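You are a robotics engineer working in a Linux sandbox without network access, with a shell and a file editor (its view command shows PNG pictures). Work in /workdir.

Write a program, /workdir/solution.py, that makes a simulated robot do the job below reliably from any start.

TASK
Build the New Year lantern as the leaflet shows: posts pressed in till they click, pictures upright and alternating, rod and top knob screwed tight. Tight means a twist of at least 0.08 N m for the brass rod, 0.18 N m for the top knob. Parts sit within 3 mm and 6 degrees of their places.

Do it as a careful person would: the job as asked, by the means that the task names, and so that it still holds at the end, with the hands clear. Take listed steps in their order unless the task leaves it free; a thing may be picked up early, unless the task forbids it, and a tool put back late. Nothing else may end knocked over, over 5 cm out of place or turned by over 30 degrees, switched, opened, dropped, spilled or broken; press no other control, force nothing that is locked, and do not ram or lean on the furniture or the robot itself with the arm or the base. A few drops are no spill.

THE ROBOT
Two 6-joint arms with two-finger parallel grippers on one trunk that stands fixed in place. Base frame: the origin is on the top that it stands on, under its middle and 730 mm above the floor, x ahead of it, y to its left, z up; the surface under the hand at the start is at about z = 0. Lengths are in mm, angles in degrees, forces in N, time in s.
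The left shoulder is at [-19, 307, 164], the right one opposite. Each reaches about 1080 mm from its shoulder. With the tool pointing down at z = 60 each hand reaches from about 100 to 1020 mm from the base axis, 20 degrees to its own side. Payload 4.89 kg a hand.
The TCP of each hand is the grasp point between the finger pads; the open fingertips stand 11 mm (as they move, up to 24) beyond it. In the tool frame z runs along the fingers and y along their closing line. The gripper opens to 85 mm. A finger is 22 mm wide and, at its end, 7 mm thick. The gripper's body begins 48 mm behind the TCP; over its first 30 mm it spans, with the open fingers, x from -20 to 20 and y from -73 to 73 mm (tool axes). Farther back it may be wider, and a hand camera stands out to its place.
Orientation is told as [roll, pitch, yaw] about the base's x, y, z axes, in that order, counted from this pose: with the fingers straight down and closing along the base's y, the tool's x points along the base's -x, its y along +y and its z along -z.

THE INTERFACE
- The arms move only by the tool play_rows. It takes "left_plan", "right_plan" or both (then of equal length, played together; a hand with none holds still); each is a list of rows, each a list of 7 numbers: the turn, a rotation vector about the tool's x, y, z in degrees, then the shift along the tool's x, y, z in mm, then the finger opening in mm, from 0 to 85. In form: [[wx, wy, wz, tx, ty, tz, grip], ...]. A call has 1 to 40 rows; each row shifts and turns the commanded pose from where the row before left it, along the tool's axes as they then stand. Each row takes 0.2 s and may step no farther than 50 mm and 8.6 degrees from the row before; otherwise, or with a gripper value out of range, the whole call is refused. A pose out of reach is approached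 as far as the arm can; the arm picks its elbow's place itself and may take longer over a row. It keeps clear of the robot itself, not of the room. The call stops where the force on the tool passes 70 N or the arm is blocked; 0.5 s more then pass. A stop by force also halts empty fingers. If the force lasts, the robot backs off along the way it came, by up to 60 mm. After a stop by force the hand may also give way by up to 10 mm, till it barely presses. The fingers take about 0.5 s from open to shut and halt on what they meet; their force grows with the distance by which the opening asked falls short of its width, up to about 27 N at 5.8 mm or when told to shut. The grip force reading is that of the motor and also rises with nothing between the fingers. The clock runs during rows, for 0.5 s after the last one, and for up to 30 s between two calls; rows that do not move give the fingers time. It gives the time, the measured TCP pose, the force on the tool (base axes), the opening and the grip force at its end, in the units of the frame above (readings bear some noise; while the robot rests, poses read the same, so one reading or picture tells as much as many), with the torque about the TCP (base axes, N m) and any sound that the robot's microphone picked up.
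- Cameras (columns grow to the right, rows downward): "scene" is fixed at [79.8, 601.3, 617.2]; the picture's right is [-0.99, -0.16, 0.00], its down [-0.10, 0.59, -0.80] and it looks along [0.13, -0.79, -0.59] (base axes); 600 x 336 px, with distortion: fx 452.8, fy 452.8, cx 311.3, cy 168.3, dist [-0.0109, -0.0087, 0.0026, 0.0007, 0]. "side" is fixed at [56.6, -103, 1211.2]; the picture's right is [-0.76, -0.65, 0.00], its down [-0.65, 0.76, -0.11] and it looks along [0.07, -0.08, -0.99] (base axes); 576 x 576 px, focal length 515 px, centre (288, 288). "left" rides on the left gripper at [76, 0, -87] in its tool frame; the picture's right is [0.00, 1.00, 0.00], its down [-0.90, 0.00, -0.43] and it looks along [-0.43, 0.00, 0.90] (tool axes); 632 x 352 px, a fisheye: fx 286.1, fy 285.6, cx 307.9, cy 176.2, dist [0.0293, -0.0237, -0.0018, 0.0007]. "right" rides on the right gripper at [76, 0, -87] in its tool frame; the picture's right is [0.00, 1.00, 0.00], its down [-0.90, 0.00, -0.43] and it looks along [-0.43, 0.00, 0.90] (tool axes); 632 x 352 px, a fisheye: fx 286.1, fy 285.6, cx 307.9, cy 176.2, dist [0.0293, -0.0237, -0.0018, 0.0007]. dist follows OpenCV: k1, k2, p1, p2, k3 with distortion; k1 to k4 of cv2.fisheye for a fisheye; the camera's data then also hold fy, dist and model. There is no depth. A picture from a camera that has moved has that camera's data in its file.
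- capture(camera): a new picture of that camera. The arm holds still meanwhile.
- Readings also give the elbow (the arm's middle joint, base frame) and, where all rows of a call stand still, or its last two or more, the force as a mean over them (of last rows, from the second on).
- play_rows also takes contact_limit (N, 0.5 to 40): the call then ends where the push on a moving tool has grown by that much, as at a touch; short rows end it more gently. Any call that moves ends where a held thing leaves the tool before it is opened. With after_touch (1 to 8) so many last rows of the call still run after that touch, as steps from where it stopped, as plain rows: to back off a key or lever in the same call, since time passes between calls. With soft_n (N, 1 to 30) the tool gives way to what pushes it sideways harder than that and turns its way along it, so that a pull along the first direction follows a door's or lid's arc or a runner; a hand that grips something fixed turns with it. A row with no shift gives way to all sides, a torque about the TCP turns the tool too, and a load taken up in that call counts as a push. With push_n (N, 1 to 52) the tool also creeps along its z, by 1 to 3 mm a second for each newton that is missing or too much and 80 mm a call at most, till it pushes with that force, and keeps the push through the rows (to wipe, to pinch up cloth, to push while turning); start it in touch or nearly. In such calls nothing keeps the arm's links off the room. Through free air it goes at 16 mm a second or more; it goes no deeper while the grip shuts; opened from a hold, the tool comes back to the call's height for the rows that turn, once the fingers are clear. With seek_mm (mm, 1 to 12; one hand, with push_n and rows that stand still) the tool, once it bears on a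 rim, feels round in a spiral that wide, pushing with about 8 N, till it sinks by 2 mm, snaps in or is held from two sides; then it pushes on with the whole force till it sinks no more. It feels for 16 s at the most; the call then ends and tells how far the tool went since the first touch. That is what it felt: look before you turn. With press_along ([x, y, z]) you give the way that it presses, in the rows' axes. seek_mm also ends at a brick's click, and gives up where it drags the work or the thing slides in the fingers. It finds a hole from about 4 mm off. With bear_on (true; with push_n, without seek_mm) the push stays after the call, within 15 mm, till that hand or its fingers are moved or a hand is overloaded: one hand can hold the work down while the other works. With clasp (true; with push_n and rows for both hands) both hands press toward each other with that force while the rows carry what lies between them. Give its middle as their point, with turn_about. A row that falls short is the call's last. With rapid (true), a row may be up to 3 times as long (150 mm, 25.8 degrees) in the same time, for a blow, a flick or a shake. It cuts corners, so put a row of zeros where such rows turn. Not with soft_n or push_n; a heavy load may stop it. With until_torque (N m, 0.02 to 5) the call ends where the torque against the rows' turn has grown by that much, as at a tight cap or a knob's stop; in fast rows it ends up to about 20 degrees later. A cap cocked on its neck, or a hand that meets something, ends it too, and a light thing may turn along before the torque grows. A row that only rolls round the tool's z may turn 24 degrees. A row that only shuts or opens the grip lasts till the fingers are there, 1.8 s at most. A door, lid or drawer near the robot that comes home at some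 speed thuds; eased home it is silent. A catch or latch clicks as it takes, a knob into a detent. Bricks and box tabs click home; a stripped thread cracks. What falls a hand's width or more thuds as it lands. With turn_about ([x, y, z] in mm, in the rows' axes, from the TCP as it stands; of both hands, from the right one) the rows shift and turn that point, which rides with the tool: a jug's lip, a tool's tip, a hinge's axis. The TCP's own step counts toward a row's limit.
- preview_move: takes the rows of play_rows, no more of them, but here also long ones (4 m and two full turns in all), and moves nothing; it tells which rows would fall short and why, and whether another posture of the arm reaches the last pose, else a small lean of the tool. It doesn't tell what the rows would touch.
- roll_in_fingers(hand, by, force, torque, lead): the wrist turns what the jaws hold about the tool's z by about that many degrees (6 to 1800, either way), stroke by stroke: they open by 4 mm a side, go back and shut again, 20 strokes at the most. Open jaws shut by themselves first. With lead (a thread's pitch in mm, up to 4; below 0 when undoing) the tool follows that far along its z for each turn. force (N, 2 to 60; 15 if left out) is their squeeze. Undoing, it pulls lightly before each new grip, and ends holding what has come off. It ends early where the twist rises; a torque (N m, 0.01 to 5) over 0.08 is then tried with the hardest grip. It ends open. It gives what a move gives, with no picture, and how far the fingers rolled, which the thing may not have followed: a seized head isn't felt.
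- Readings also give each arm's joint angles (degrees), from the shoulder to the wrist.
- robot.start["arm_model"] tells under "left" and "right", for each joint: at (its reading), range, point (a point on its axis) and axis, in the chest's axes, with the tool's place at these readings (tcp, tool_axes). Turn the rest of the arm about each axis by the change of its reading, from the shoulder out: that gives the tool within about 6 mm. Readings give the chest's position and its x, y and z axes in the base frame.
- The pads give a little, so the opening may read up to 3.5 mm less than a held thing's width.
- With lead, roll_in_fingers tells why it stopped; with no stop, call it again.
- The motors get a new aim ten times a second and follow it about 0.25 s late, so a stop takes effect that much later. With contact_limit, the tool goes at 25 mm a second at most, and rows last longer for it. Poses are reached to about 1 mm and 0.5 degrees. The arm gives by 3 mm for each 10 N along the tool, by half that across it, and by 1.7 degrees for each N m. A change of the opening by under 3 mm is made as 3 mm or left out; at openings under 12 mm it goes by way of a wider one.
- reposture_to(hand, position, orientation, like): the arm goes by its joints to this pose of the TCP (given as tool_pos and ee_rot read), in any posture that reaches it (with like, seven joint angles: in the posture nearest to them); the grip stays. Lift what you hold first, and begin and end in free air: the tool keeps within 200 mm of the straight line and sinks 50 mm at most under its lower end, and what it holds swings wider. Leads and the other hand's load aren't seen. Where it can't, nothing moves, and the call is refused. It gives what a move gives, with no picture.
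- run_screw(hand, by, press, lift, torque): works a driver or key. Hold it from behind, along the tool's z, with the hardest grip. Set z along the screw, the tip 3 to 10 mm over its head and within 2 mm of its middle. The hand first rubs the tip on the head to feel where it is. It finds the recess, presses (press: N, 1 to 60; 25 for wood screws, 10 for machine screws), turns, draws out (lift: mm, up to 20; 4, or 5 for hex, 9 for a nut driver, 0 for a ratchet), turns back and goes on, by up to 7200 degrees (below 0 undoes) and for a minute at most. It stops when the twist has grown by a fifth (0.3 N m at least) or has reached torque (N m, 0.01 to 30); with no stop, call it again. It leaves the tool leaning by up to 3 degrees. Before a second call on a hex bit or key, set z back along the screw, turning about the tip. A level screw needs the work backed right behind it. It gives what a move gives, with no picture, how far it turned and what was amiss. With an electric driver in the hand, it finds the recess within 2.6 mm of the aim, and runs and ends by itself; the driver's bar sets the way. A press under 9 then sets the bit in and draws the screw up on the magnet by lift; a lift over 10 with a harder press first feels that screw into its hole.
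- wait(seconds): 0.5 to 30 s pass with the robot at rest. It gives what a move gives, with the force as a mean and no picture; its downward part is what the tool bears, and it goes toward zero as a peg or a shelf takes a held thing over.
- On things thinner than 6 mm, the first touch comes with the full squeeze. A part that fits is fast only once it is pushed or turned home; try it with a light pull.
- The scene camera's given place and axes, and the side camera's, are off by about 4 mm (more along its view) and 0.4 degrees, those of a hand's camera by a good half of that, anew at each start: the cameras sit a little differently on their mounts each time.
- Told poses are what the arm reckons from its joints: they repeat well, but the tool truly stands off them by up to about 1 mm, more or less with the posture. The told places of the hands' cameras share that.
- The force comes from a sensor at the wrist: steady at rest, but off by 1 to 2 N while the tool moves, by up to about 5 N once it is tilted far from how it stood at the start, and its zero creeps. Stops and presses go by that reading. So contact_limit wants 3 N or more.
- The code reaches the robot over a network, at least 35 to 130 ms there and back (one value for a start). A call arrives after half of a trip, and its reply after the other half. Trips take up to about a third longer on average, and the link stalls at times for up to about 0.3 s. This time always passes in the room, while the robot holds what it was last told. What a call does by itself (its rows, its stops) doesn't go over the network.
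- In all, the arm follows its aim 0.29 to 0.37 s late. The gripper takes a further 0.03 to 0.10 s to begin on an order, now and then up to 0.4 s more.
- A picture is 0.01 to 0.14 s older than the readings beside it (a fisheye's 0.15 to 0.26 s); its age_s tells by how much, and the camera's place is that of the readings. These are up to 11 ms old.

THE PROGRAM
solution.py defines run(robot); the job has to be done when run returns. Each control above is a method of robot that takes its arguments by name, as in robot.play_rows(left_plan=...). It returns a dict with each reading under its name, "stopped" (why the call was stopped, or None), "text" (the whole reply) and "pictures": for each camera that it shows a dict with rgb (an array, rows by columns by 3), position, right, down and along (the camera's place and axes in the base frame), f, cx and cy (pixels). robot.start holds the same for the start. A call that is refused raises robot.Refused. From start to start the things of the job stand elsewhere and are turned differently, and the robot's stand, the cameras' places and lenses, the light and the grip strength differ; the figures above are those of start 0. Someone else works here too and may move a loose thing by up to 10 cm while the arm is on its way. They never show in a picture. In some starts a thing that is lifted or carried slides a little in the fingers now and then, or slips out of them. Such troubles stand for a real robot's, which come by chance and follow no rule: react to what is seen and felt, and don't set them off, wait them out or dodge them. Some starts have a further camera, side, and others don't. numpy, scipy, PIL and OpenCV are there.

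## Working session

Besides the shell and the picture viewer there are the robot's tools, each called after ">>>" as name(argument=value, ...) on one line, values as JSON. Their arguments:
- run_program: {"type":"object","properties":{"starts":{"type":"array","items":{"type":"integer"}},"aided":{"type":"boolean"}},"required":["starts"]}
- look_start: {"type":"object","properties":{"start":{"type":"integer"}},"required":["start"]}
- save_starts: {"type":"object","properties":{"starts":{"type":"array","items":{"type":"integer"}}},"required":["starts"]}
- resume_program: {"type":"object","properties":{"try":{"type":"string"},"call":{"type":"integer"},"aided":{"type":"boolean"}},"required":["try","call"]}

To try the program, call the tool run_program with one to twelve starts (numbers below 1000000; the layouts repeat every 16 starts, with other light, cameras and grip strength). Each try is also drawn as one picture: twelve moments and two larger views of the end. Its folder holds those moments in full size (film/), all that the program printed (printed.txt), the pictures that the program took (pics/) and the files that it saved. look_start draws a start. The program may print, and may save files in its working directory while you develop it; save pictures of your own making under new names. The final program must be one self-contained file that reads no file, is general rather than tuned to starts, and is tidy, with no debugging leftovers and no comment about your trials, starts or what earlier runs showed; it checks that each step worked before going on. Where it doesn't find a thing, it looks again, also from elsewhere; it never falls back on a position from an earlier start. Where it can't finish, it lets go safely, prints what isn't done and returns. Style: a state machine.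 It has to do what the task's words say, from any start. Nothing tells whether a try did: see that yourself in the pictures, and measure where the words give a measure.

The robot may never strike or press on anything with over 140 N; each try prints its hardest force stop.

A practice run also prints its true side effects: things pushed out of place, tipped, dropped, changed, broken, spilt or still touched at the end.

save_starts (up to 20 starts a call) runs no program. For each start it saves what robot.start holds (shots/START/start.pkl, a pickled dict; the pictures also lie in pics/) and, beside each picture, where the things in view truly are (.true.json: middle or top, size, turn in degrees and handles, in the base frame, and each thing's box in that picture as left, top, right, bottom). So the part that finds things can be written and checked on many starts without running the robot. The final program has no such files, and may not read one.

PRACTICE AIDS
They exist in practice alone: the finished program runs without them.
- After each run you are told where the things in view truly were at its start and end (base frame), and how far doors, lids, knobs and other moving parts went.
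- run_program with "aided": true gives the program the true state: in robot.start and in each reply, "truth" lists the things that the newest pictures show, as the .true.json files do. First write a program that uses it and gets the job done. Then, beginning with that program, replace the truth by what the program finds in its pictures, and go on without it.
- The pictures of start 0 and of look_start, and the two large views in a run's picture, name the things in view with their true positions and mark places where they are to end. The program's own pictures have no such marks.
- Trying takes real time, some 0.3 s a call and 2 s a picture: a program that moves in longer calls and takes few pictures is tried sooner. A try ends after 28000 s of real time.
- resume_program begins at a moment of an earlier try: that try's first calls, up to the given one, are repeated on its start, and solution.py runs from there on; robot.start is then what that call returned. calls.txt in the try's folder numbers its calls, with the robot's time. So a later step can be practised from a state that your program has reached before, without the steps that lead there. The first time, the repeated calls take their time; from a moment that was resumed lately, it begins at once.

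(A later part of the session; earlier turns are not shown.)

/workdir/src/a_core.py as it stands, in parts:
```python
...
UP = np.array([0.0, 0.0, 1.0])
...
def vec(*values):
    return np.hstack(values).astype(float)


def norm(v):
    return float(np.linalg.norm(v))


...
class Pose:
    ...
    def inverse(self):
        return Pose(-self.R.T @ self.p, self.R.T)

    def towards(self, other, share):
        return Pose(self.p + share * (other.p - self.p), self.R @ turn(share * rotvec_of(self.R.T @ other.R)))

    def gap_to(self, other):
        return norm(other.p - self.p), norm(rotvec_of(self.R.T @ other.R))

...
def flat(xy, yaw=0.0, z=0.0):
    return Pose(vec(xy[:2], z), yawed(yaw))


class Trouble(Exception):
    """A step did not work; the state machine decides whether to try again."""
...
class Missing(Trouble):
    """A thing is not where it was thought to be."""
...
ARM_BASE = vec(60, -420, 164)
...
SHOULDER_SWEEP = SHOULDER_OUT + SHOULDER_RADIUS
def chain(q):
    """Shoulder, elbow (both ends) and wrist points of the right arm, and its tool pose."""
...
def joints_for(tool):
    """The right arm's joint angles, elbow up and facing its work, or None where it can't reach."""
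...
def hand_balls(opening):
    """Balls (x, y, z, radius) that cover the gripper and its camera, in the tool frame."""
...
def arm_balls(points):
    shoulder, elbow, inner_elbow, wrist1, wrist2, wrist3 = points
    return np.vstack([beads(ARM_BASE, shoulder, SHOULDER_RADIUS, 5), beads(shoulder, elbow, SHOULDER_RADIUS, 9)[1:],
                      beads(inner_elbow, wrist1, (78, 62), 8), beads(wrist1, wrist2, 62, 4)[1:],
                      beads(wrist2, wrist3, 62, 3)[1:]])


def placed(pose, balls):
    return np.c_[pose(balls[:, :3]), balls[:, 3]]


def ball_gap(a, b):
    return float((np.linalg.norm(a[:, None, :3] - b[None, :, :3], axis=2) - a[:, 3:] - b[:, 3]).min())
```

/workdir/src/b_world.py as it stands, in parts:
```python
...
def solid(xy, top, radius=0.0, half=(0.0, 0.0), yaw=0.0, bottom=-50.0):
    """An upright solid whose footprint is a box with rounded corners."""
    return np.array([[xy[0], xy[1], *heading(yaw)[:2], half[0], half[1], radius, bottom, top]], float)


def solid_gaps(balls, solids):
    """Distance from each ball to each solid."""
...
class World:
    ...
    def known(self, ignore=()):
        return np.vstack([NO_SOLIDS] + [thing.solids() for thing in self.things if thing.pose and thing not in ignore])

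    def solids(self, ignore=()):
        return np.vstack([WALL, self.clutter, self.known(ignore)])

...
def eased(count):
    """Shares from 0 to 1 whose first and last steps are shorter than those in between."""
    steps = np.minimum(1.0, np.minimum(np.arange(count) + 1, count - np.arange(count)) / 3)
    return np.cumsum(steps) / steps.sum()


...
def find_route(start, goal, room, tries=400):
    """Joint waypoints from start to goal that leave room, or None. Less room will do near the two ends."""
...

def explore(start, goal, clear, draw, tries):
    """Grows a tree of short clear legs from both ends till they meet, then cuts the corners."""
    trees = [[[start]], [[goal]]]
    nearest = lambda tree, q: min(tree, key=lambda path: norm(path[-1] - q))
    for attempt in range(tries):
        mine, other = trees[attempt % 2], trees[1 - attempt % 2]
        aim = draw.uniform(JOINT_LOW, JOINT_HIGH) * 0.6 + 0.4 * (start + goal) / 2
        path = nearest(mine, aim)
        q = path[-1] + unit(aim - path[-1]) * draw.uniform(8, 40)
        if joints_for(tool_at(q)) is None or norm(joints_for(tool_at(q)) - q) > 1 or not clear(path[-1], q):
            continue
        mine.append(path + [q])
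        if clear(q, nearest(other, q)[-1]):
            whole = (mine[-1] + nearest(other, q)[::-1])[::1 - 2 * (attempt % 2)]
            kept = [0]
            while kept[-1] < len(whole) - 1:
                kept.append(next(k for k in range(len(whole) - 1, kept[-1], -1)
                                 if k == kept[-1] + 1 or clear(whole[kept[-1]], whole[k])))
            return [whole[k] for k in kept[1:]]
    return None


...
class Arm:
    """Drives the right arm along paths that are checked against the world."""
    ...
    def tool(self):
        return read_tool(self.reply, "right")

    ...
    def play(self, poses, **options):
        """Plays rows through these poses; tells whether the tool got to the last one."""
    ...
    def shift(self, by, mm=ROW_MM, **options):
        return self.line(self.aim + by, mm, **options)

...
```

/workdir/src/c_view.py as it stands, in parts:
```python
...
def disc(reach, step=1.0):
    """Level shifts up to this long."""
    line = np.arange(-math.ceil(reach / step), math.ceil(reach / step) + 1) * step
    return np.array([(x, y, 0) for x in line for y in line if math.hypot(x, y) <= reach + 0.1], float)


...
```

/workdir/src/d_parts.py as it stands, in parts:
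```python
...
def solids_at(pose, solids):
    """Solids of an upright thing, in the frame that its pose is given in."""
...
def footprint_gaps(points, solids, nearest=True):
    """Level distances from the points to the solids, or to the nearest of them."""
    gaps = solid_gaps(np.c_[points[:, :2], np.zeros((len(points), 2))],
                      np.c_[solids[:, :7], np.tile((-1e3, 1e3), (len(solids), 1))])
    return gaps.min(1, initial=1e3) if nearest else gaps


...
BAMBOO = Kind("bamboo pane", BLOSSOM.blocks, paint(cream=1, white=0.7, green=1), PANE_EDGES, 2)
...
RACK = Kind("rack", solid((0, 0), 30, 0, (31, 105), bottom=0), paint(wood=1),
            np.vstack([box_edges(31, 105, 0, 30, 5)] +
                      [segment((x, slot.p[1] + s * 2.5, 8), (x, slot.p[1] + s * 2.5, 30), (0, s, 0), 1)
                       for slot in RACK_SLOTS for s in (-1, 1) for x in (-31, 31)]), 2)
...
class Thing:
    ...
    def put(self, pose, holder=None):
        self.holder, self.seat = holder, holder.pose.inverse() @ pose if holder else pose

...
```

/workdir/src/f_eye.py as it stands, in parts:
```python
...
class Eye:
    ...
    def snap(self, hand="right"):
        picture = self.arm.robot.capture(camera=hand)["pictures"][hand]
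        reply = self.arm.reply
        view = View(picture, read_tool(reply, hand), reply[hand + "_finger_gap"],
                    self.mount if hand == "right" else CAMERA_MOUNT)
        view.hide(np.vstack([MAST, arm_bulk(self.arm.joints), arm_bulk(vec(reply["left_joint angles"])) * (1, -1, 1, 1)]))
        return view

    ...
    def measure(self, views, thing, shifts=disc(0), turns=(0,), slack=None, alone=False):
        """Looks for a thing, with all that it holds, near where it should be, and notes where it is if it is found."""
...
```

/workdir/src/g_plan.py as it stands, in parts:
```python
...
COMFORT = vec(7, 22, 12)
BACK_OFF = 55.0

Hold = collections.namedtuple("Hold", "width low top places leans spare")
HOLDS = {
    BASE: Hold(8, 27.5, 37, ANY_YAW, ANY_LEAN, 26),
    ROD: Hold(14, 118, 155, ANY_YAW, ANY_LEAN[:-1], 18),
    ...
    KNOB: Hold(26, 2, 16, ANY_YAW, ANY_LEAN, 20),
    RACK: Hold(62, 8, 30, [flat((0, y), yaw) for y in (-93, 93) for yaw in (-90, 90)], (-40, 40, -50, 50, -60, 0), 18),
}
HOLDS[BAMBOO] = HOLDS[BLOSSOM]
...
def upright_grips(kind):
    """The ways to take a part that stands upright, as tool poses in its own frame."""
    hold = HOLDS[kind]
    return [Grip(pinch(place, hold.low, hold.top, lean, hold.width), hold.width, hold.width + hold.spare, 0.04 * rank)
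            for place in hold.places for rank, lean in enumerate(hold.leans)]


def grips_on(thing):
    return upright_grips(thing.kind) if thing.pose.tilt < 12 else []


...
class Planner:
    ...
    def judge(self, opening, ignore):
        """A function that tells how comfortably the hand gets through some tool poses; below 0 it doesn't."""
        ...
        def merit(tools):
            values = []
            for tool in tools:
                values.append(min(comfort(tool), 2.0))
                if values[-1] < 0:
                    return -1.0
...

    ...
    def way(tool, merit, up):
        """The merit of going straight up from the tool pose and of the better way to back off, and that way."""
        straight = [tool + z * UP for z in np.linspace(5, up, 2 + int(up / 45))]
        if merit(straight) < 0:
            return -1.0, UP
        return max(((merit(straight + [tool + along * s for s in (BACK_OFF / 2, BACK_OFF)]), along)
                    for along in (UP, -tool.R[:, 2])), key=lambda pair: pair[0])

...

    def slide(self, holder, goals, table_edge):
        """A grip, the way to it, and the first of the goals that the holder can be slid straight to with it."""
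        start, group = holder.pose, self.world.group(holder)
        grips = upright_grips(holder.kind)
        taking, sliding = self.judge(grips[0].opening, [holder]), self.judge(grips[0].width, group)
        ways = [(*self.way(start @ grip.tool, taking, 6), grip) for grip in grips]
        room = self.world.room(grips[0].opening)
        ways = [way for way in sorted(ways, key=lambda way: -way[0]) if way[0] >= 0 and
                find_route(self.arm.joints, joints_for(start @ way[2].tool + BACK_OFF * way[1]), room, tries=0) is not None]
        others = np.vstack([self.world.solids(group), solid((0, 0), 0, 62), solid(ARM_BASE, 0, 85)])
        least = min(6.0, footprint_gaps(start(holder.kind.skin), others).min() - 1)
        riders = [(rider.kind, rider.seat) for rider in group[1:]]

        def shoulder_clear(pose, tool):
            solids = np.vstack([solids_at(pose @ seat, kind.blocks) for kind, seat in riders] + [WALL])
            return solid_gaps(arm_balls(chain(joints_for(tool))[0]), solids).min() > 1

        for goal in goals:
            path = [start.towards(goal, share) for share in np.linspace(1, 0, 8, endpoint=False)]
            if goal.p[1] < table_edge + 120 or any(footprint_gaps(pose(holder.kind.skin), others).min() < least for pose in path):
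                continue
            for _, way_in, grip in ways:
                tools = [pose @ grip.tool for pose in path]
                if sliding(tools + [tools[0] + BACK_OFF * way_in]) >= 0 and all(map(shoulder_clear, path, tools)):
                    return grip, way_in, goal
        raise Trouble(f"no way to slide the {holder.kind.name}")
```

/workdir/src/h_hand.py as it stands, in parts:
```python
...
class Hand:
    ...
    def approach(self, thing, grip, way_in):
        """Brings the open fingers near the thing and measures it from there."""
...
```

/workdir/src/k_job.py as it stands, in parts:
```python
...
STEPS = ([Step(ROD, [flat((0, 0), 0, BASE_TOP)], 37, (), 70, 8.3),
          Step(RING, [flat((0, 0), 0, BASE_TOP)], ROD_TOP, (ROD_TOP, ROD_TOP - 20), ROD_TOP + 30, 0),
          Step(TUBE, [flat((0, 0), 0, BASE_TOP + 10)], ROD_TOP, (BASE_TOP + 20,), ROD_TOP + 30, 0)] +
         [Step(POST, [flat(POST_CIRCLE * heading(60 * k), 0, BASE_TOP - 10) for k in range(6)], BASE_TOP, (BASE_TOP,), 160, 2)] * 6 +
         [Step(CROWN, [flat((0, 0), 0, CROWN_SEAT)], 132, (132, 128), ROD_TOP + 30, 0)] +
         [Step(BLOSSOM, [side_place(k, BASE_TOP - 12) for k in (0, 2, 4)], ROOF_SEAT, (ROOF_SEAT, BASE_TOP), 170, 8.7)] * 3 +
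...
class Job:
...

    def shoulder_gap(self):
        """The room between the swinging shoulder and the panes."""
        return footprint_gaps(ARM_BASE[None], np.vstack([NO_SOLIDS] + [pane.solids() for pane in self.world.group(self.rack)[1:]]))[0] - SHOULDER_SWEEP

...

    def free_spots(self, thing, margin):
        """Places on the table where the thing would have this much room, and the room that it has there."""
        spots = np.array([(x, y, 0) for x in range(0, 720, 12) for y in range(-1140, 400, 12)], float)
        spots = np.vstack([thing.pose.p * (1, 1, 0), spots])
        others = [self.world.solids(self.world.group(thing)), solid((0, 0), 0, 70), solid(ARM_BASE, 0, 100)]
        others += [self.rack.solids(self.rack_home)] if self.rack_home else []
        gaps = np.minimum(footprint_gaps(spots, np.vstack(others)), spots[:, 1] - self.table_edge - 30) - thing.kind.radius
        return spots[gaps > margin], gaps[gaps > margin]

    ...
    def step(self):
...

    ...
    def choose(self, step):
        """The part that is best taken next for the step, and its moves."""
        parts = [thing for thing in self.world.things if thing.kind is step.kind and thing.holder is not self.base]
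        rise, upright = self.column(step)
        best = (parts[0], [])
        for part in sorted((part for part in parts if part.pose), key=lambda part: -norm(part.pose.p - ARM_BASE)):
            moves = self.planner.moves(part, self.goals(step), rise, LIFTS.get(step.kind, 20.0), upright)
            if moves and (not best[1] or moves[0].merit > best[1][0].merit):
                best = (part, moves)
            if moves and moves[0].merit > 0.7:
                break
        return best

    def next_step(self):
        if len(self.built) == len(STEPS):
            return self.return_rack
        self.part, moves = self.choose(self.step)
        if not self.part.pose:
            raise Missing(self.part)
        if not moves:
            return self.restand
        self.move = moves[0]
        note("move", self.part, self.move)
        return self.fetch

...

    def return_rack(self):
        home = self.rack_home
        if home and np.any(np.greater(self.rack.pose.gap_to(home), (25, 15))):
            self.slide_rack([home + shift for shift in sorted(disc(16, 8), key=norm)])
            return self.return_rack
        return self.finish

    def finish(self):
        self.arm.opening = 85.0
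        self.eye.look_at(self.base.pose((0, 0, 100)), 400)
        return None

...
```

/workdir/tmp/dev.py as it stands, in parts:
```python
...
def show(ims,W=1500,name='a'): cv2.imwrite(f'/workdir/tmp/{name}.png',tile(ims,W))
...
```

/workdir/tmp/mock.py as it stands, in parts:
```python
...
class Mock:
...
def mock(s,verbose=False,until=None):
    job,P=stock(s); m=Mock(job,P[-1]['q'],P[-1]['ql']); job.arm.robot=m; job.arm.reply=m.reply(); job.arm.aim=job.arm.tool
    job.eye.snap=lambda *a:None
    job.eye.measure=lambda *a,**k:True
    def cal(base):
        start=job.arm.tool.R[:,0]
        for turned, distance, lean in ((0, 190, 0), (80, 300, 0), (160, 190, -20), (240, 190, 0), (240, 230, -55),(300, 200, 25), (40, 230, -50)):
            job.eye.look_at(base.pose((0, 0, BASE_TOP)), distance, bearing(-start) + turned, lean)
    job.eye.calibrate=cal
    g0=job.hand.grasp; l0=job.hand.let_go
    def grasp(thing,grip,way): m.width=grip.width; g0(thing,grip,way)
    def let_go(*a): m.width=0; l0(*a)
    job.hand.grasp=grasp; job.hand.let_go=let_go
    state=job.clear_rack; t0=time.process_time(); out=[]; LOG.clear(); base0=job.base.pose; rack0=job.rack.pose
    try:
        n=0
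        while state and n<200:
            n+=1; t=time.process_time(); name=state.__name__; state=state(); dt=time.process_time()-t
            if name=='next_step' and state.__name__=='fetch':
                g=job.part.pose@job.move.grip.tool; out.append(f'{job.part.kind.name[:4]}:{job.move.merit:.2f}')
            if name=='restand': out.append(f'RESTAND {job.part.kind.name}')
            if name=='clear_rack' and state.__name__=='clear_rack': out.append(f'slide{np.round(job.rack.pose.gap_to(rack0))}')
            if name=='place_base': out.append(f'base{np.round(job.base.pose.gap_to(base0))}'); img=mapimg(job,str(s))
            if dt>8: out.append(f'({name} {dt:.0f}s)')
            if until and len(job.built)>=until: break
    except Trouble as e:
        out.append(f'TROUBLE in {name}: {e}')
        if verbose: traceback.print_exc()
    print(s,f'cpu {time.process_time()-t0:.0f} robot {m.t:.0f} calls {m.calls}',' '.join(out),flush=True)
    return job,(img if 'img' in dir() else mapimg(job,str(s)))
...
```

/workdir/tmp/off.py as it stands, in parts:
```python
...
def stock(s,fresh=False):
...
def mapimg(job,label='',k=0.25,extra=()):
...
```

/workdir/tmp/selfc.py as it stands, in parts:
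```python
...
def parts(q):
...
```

```bash
cd /workdir && cat > tmp/p3.py <<'E'
exec(open('/workdir/tmp/off.py').read())
for s in (1,3,5,6,8,10,11,12,13,14,15):
    job,P=stock(s); job.arm.reply=dict(job.arm.robot.start); pl=job.planner; holder=job.rack
    start, group = holder.pose, job.world.group(holder)
    grips = upright_grips(RACK)
    room=job.world.room(grips[0].opening,ignore=[holder])
    print(s,'q',np.round(job.arm.joints),'rack',np.round(start.p),round(start.yaw))
    out=[]
    for g in grips:
        t=start@g.tool; q=joints_for(t)
        if q is not None:
            r=room(q)
            if r.min()>-12: out.append(f"y{g.tool.p[1]:.0f} z{np.round(t.R[:,2]*10).astype(int)} q1 {q[0]:.0f} {np.round(r).astype(int)}")
    print('    ',' | '.join(out[:7]))
E
python tmp/p3.py
```

```text
1 q [ 10.  28.   0.  36.  21. 115.   7.] rack [ 149. -200.    0.] 1
     
3 q [-110.  -21.    0.   75.   42.   82. -133.] rack [ 206. -155.    0.] 13
     y97 z[ 1 -6 -8] q1 65 [-7 -1 28]
5 q [60. 35.  0. 27. 18. 84. 62.] rack [ 223. -240.    0.] -5
     y97 z[-1 -6 -8] q1 50 [-6 27 59]
6 q [60. 34.  0. 28. 19. 84. 62.] rack [ 222. -222.    0.] 1
     
8 q [ 10.  28.   0.  36.  21. 115.   7.] rack [ 112. -189.    0.] 36
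     
10 q [ 10.  28.   0.  36.  21. 115.   7.] rack [ 203. -390.    0.] 2
     
11 q [  60.    8.    0.   40.   60.  106. -108.] rack [ 191. -279.    0.] -6
     
12 q [20.  9.  0. 45. 17. 97. 11.] rack [ 240. -184.    0.] -3
     y97 z[ 0 -6 -8] q1 54 [ 0  7 30] | y97 z[ 0 -6 -8] q1 54 [ 4  7 59]
13 q [20. 10.  0. 45. 17. 97. 11.] rack [ 224. -221.    0.] 0
     
14 q [20.  9.  0. 45. 17. 97. 11.] rack [ 232. -226.    0.] 2
     y97 z[ 0 -6 -8] q1 54 [-3 35 30] | y97 z[ 0 -6 -8] q1 54 [ 4 35 59]
15 q [60. 35.  0. 27. 18. 84. 62.] rack [ 185. -224.    0.] 5
     
```

```bash
cd /workdir && cat > tmp/p3.py <<'E'
exec(open('/workdir/tmp/off.py').read())
def why(job,q,opening,ignore):
    points,tool=chain(q); arm=arm_balls(points); hand=placed(tool,hand_balls(opening)); W=job.world
    r=[]
    for nm,b in (('hand',hand),('arm',arm)):
        gc=solid_gaps(b,W.clutter); gk=solid_gaps(b,W.known(ignore))
        r.append(f'{nm}: clut {gc.min():.0f} known {gk.min():.0f}@{np.unravel_index(gk.argmin(),gk.shape)[0]}')
    r.append(f'fixed {ball_gap(np.vstack([arm,hand]),W.fixed):.0f} low {(arm[:,2]-arm[:,3]).min():.0f}')
    return ' '.join(r)
for s in (1,6,8,10,11,15):
    job,P=stock(s); holder=job.rack; start=holder.pose
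    print(s,'rack',np.round(start.p),round(start.yaw))
    for g in upright_grips(RACK):
        t=start@g.tool; q=joints_for(t)
        if g.tool.p[1]*g.tool.R[1,2]<0 and g.tool.R[2,0]>0 and t.R[1,2]<0:
            print('   ',np.round(t.p),np.round(t.R[:,2]*10).astype(int),None if q is None else (np.round(q).astype(int),why(job,q,g.opening,[holder])))
E
python tmp/p3.py
```

```text
1 rack [ 149. -200.    0.] 1
    [ 147. -102.   29.] [ 0 -6 -8] (array([ 64,  17,   0, 122, 102, 107, -21]), 'hand: clut 82 known -13@17 arm: clut 71 known 63@0 fixed -1 low 80')
    [ 147. -103.   29.] [ 0 -8 -6] (array([ 65,  23,   0, 116,  92, 109, -17]), 'hand: clut 50 known -17@17 arm: clut 29 known 63@0 fixed -8 low 80')
    [ 147. -104.   27.] [ 0 -9 -5] (array([ 66,  30,   0, 110,  83, 111, -13]), 'hand: clut 25 known -19@17 arm: clut -12 known 63@0 fixed -7 low 80')
6 rack [ 222. -222.    0.] 1
    [ 220. -125.   29.] [ 0 -6 -8] (array([ 54,  17,   0, 123, 106, 112, -30]), 'hand: clut -16 known 4@5 arm: clut 0 known 26@3 fixed 68 low 80')
    [ 220. -125.   29.] [ 0 -8 -6] (array([ 57,  23,   0, 117,  96, 116, -24]), 'hand: clut -34 known 14@48 arm: clut -28 known 28@3 fixed 63 low 80')
    [ 220. -126.   27.] [ 0 -9 -5] (array([ 58,  29,   0, 112,  86, 118, -18]), 'hand: clut -43 known 14@36 arm: clut -39 known 29@3 fixed 62 low 80')
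8 rack [ 112. -189.    0.] 36
    [  54. -110.   29.] [ 4 -5 -8] (array([ 85,  14,   0, 128, 110, 115, -34]), 'hand: clut 175 known 4@5 arm: clut 179 known 76@20 fixed -78 low 80')
    [  54. -110.   29.] [ 5 -6 -6] (array([ 88,  20,   0, 123, 100, 118, -27]), 'hand: clut 171 known 14@48 arm: clut 161 known 73@20 fixed -71 low 80')
    [  55. -111.   27.] [ 5 -7 -5] (array([ 89,  26,   0, 118,  90, 121, -20]), 'hand: clut 168 known 14@36 arm: clut 128 known 77@20 fixed -93 low 80')
10 rack [ 203. -390.    0.] 2
    [ 200. -293.   29.] [ 0 -6 -8] (array([ 39,  -3,   0, 150, 120, 121, -45]), 'hand: clut -13 known 4@5 arm: clut 36 known 39@0 fixed 129 low 80')
    [ 200. -293.   29.] [ 0 -8 -6] (array([ 43,   5,   0, 145, 112, 125, -36]), 'hand: clut -31 known 14@48 arm: clut -6 known 39@0 fixed 97 low 80')
    [ 201. -294.   27.] [ 0 -9 -5] (array([ 46,  14,   0, 140, 103, 128, -27]), 'hand: clut -44 known 12@23 arm: clut -37 known 39@0 fixed 70 low 80')
11 rack [ 191. -279.    0.] -6
    [ 201. -183.   29.] [-1 -6 -8] (array([ 50,  11,   0, 132, 107, 111, -28]), 'hand: clut -28 known 4@5 arm: clut -2 known 29@0 fixed 94 low 80')
    [ 201. -183.   29.] [-1 -8 -6] (array([ 52,  17,   0, 126,  98, 114, -22]), 'hand: clut -53 known 14@48 arm: clut -27 known 29@0 fixed 85 low 80')
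    [ 201. -184.   27.] [-1 -9 -5] (array([ 53,  24,   0, 121,  89, 116, -16]), 'hand: clut -62 known 14@36 arm: clut -66 known 29@0 fixed 76 low 80')
15 rack [ 185. -224.    0.] 5
    [ 176. -128.   29.] [ 1 -6 -8] (array([ 60,  15,   0, 126, 106, 112, -28]), 'hand: clut -19 known 4@5 arm: clut -2 known 67@0 fixed 38 low 80')
    [ 176. -128.   29.] [ 1 -8 -6] (array([ 62,  21,   0, 120,  96, 115, -23]), 'hand: clut -53 known 9@21 arm: clut -33 known 67@0 fixed 30 low 80')
    [ 176. -129.   27.] [ 1 -9 -5] (array([ 64,  27,   0, 115,  86, 117, -17]), 'hand: clut -53 known 9@21 arm: clut -42 known 67@0 fixed 22 low 80')
```

```bash
cd /workdir && python - <<'E'
p='src/g_plan.py'; s=open(p).read()
s=s[:s.index("    def slide(self")]+'''    def tow(self, rack, panes, wanted, table_edge):
        """How to pull the rack by one of these panes to a wanted pose: the pane, its grip, the way to it and the path."""
        start, group = rack.pose, self.world.group(rack)
        ways = []
        for pane in panes:
            taking = self.judge(upright_grips(pane.kind)[0].opening, [pane])
            ways += [(*self.way(pane.pose @ grip.tool, taking, 10), pane, grip) for grip in grips_on(pane)]
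        ways = sorted((way for way in ways if way[0] >= 0), key=lambda way: abs(way[2].seat.p[1]) / 400 - way[0])
        others = np.vstack([self.world.solids(group), solid((0, 0), 0, 62), solid(ARM_BASE, 0, 85),
                            solid((300, table_edge - 470), 0, 0, (600, 500))])
        others = others[footprint_gaps(start.p[None], others, nearest=False)[0] < 420]
        rim = rack.kind.skin[rack.kind.skin[:, 2] == 0]
        least = min(6.0, footprint_gaps(start(rim), others).min() - 1)
        towing, room = self.judge(20, group), self.world.room(20)
        riders = np.vstack([rider.solids(rider.seat) for rider in group[1:]])

        @functools.cache
        def reached(k):
            _, way_in, pane, grip = ways[k]
            return find_route(self.arm.joints, joints_for(pane.pose @ grip.tool + BACK_OFF * way_in), room, 0) is not None

        def shoulder_clear(pose, tool):
            return solid_gaps(arm_balls(chain(joints_for(tool))[0]), solids_at(pose, riders)).min() > 2

        for first, run, second in TOWS:
            turned = start @ flat((0, 0), first)
            corners = [start, turned, turned @ flat((0, run)), turned @ flat((0, run), second)]
            if not wanted(corners[-1]):
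                continue
            path = [a.towards(b, share) for a, b in zip(corners, corners[1:])
                    for share in np.linspace(0, 1, math.ceil(max(np.divide(a.gap_to(b), (26, 10))) - 0.01) + 1)[1:]]
            if any(footprint_gaps(pose(rim), others).min() < least for pose in path[::-1]):
                continue
            for k, (_, way_in, pane, grip) in enumerate(ways):
                tools = [pose @ pane.seat @ grip.tool for pose in path]
                if (towing(tools[::-1] + [tools[-1] + BACK_OFF * UP]) >= 0 and all(map(shoulder_clear, path, tools))
                        and reached(k)):
                    return pane, grip, way_in, corners
        raise Trouble("no way to slide the rack")
'''
s=s.replace("""    RACK: Hold(62, 8, 30, [flat((0, y), yaw) for y in (-93, 93) for yaw in (-90, 90)], (-40, 40, -50, 50, -60, 0), 18),
""","")
s=s.replace("""BACK_OFF = 55.0
""","""BACK_OFF = 55.0
# The rack's slots are open at their ends, so a pane can only turn the rack on the spot or pull it along its length.
TOWS = sorted((tow for tow in itertools.product(range(-80, 81, 10), range(-286, 287, 13), range(-60, 61, 10))
               if tow[1] or not tow[2]), key=lambda tow: abs(tow[0]) + 0.7 * abs(tow[1]) + 1.1 * abs(tow[2]))[1:]
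""")
s=s.replace("straight = [tool + z * UP for z in np.linspace(5, up, 2 + int(up / 45))]\n        if merit(straight) < 0:",
"straight = [tool + z * UP for z in np.linspace(5, up, 2 + int(up / 45))]\n        if joints_for(tool - 4 * UP) is None or merit(straight) < 0:")
open(p,'w').write(s)

p='src/k_job.py'; s=open(p).read()
old=s[s.index("    def shoulder_gap"):s.index("    def free_spots")]
new='''    def shoulder_gap(self, pose):
        """The room between the swinging shoulder and the panes, were the rack at this pose."""
        edges = [pane.seat((x, 0, 0)) for pane in self.world.group(self.rack)[1:] for x in (-26, 0, 26)]
        return np.linalg.norm((pose(edges) - ARM_BASE)[:, :2], axis=1).min() - SHOULDER_SWEEP

    def clear_rack(self):
        """Pulls the rack out of the shoulder's way if it stands in it."""
        if self.shoulder_gap(self.rack.pose) > 11:
            return self.place_base
        self.tow_rack(self.world.group(self.rack)[1:], lambda pose: self.shoulder_gap(pose) > 19)
        return self.clear_rack

    def tow_rack(self, panes, wanted):
        arm, rack = self.arm, self.rack
        pane, grip, way_in, corners = self.planner.tow(rack, panes, wanted, self.table_edge)
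        self.hand.approach(pane, grip, way_in)
        self.rack_home, slot = self.rack_home or rack.pose, pane.seat
        self.hand.grasp(pane, grip, way_in)
        hold = rack.pose.inverse() @ arm.tool
        corners = [rack.pose @ corners[0].inverse() @ corner for corner in corners]
        path = [a.towards(b, share) for a, b in zip(corners, corners[1:]) if max(a.gap_to(b)) > 1
                for share in eased(math.ceil(max(np.divide(a.gap_to(b), (5, 2.5)))) + 2)]
        try:
            arm.play([pose @ hold for pose in path], contact_limit=10)
        finally:
            pose = arm.tool @ hold.inverse()
            rack.put(flat(pose.p, pose.yaw))
            self.hand.let_go(grip.opening, rack.pose @ slot, rack)
        arm.shift(BACK_OFF * UP, 12)
        if not self.eye.measure([self.eye.snap()], rack, disc(14, 1.5), range(-6, 7, 2)):
            raise Missing(rack)

'''
s=s.replace(old,new)
old=s[s.index("    def return_rack"):s.index("    def finish")]
new='''    def rack_is_home(self, pose, share=1.0):
        return not self.rack_home or np.all(np.less(pose.gap_to(self.rack_home), (40 * share, 24 * share)))

    def return_rack(self):
        """Pulls the rack back to its place by the last pane in it."""
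        self.tow_rack(self.world.group(self.rack)[1:], lambda pose: self.rack_is_home(pose, 0.7))
        return self.next_step

'''
s=s.replace(old,new)
s=s.replace("""        if len(self.built) == len(STEPS):
            return self.return_rack
""","""        if len(self.built) == len(STEPS):
            return self.finish
        if len(self.world.group(self.rack)) == 2 and not self.rack_is_home(self.rack.pose):
            return self.return_rack
""")
s=s.replace("""        for part in sorted((part for part in parts if part.pose), key=lambda part: -norm(part.pose.p - ARM_BASE)):
""","""        if step.kind is BAMBOO and len(parts) > 1 and self.rack_home:
            parts.remove(max(parts, key=lambda part: part.seat.p[1] if part.holder is self.rack else -math.inf))
        for part in sorted((part for part in parts if part.pose), key=lambda part: -norm(part.pose.p - ARM_BASE)):
""")
open(p,'w').write(s)

p='tmp/mock.py'; s=open(p).read()
s=s.replace("""            if name=='clear_rack' and state.__name__=='clear_rack': out""","""            if name=='return_rack' or name=='clear_rack' and state.__name__=='clear_rack': out""")
s=s.replace("out.append(f'slide{np.round(job.rack.pose.gap_to(rack0))}')","out.append(f'slide{np.round(job.rack.pose.gap_to(rack0))}'); img=img if name=='return_rack' else mapimg(job,str(s))")
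s=s.replace("def lower_dummy","")
s=s.replace("    job.hand.grasp=grasp;","    job.hand.gauge=lambda p:None; job.hand.grasp=grasp;")
s=s.replace("out.append(f'{job.part.kind.name[:4]}:{job.move.merit:.2f}')","out.append(f'{job.part.kind.name[:2]}{job.move.merit*10:.0f}')")
open(p,'w').write(s)
E
cat > tmp/mall.sh <<'E'
#!/bin/bash
export OMP_NUM_THREADS=1 OPENBLAS_NUM_THREADS=1
echo $@ | tr ' ' '\n' | timeout 570 xargs -P2 -n1 python /workdir/tmp/mock.py 2>&1 | cut -c1-330
E
chmod +x tmp/mall.sh; sed -i 's/def explore(start, goal, clear, draw, tries):/&/' src/b_world.py; tmp/mall.sh 1 3 5 6 8 10 11 12 13 14 15
```

```text
1 cpu 57 robot 720 calls 243 slide[117.  10.] base[0. 0.] (place_base 24s) ro12 li13 sh13 po12 po12 po12 po12 po12 po12 cr12 bl13 bl12 bl12 ba12 ba13 slide[26. 10.] ba12 ro13 ja12 RESTAND top knob to13
5 cpu 34 robot 134 calls 45 slide[52. 40.] base[114. 120.] (place_base 28s) ro12 li13 sh13 TROUBLE in fetch: no clear way for the arm
6 cpu 30 robot 17 calls 7 slide[26. 40.] TROUBLE in place_base: no clear way for the arm
8 cpu 52 robot 706 calls 250 slide[39. 40.] base[50. 60.] (place_base 23s) ro12 li13 sh13 po12 po12 po12 po11 po12 po11 cr11 bl12 bl9 bl12 ba12 ba12 slide[27. 10.] ba13 ro13 ja13 RESTAND top knob to13
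10 cpu 2 robot 0 calls 0 TROUBLE in clear_rack: no way to slide the rack
11 cpu 60 robot 675 calls 240 slide[104.  50.] base[108.  60.] (place_base 29s) ro12 li13 sh13 po12 po12 po12 po12 po12 po12 cr11 bl12 bl12 bl12 ba12 ba12 slide[21. 10.] ba13 ro13 ja13 to13
12 cpu 159 robot 128 calls 46 slide[ 0. 30.] base[407.  60.] (place_base 146s) ro13 li13 sh2 TROUBLE in fetch: no clear way for the arm
3 cpu 430 robot 0 calls 0 TROUBLE in clear_rack: no way to slide the rack
13 cpu 60 robot 701 calls 252 slide[26. 40.] base[114. 120.] (place_base 25s) ro12 li12 sh13 po12 po13 po12 po12 po12 po12 cr11 bl13 bl12 bl11 ba12 ba12 slide[26. 10.] ba12 ro13 ja12 RESTAND top knob to13
14 cpu 58 robot 16 calls 7 slide[39. 30.] TROUBLE in place_base: no clear way for the arm
15 cpu 54 robot 643 calls 229 slide[65. 40.] base[0. 0.] (place_base 25s) ro12 li13 sh13 po12 po12 po12 po12 po12 po12 cr11 bl12 bl12 bl12 ba13 ba13 slide[27. 10.] ba12 ro13 ja13 to13
```

```bash
cd /workdir && cat > tmp/p4.py <<'E'
exec(open('/workdir/tmp/mock.py').read())
# explain route failures
def explain(job,q,tag):
    W=job.world; arm=job.arm; carried=W.group(arm.held) if arm.held else []
    points,tool=chain(q); A=arm_balls(points)
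    best=min(((solid_gaps(A,t.solids()).min(),t.kind.name,int(solid_gaps(A,t.solids()).min(1).argmin())) for t in W.things if t.pose and t not in carried))
    print('   ',tag,np.round(q).astype(int),np.round(tool.p),'room',np.round(arm.room()(q)),'arm nearest',round(best[0]),best[1:], 'clutter',round(solid_gaps(A,W.clutter).min()))
t0=Arm.travel
def travel(self,goal):
    q=joints_for(goal)
    if q is not None and find_route(self.joints,q,self.room(),0) is None:
        explain(JOB[0],self.joints,'from'); explain(JOB[0],q,'to  ')
        room=self.room(); print('    tall sweep',[(a,int(room(vec(a,-5,0,80,75,90,0))[1])) for a in range(-130,90,10) if room(vec(a,-5,0,80,75,90,0))[1]<14])
        cv2.imwrite(f'/workdir/tmp/map{S}.png',mapimg(JOB[0],str(S))); raise Trouble('x')
    t0(self,goal)
Arm.travel=travel
st0=stock; JOB=[None]
def stock(s):
    j,P=st0(s); JOB[0]=j; return j,P
for S in map(int,sys.argv[1:]): mock(S)
E
export OMP_NUM_THREADS=1; (timeout 400 python tmp/p4.py 4 5 6 7 > tmp/o1.txt 2>&1 &  timeout 400 python tmp/p4.py 9 14 12 > tmp/o2.txt 2>&1; wait); cat tmp/o1.txt tmp/o2.txt | cut -c1-250; python -c "
import cv2,numpy as np
exec(open('/workdir/tmp/dev.py').read())
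show([cv2.imread(f'/workdir/tmp/map{s}.png') for s in (4,5,6,7,9,14,12,10)],1600)"
```

```text
    from [ -41  -24    0  148   95   83 -167] [ 260. -376.   75.] room [33. 25. 27.] arm nearest 25 ('shade tube', 3) clutter 173
    to   [ 57  22   0 116 157 113  49] [353.  96.  90.] room [33. 45. 80.] arm nearest 45 ('shade tube', 2) clutter 130
    tall sweep [(-130, -10), (-120, -15), (-110, -9), (-100, 6), (-20, 11), (-10, 10), (0, 10), (10, 10), (20, 13)]
4 cpu 144 robot 10 calls 5 TROUBLE in place_base: x
    from [-76  -1   0 141  94  45  35] [ 403. -534.   99.] room [30. 46. 80.] arm nearest 46 ('bamboo pane', 4) clutter 239
    to   [101   1   0 140 103 141 -46] [  68. -169.  107.] room [ 27. 157.  31.] arm nearest 157 ('blossom pane', 20) clutter 214
    tall sweep []
5 cpu 30 robot 134 calls 45 slide[52. 40.] base[114. 120.] (place_base 26s) ro12 li13 sh13 TROUBLE in fetch: x
    from [ 47 -41   0 145 125  92   6] [ 159. -131.  193.] room [38. 19. 80.] arm nearest 19 ('shade tube', 3) clutter 280
    to   [-27 -21   0 141 107  98 148] [ 311. -434.  110.] room [51. 30. 80.] arm nearest 30 ('shade tube', 3) clutter 134
    tall sweep [(0, 10), (10, 10), (20, 10), (30, 10)]
6 cpu 25 robot 17 calls 7 slide[26. 40.] TROUBLE in place_base: x
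    from [-28   0   0 108 109  90  -4] [ 540. -528.  222.] room [36. 20. 80.] arm nearest 20 ('post', 4) clutter 189
    to   [-125   -6    0  143   83   94   -3] [ 106. -557.   77.] room [46. 20. 16.] arm nearest 20 ('post', 4) clutter 145
    tall sweep [(-120, 8), (-110, -12), (-100, -30), (-90, -40), (-80, -38), (-70, -37), (-60, -27), (-50, -20), (-40, -4)]
7 cpu 24 robot 119 calls 39 base[517. 120.] (place_base 19s) RESTAND rod ro10 li9 TROUBLE in fetch: x
    from [-37  12   0 123  81  59  20] [ 422. -368.   99.] room [30. 51. 80.] arm nearest 51 ('bamboo pane', 4) clutter 61
    to   [104  -3   0 142  99 139 -42] [  56. -205.  107.] room [ 27. 107.  69.] arm nearest 107 ('top knob', 0) clutter 315
    tall sweep [(-130, 0), (-120, 7)]
9 cpu 28 robot 116 calls 38 base[163. 120.] (place_base 24s) ro12 li13 sh13 TROUBLE in fetch: x
    from [ 29 -46   0 147 121  89  -3] [ 217. -174.  193.] room [38. 63. 65.] arm nearest 63 ('shade tube', 3) clutter 280
    to   [ -59  -34    0  147  101   81 -144] [ 294. -477.  108.] room [45. 26. 53.] arm nearest 26 ('shade tube', 4) clutter 236
    tall sweep [(-40, 11), (-30, 10), (-20, 10), (-10, 13)]
14 cpu 54 robot 16 calls 7 slide[39. 30.] TROUBLE in place_base: x
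    from [-96  30   0  96  66  96  -3] [ 132. -800.   99.] room [30. 54. 80.] arm nearest 54 ('post', 5) clutter 146
    to   [ 80 -10   0 149 133 135  98] [ 140. -162.  109.] room [ 11. 144.   1.] arm nearest 144 ('post', 0) clutter 243
    tall sweep [(-130, 11)]
12 cpu 151 robot 128 calls 46 slide[ 0. 30.] base[407.  60.] (place_base 141s) ro13 li13 sh2 TROUBLE in fetch: x
```

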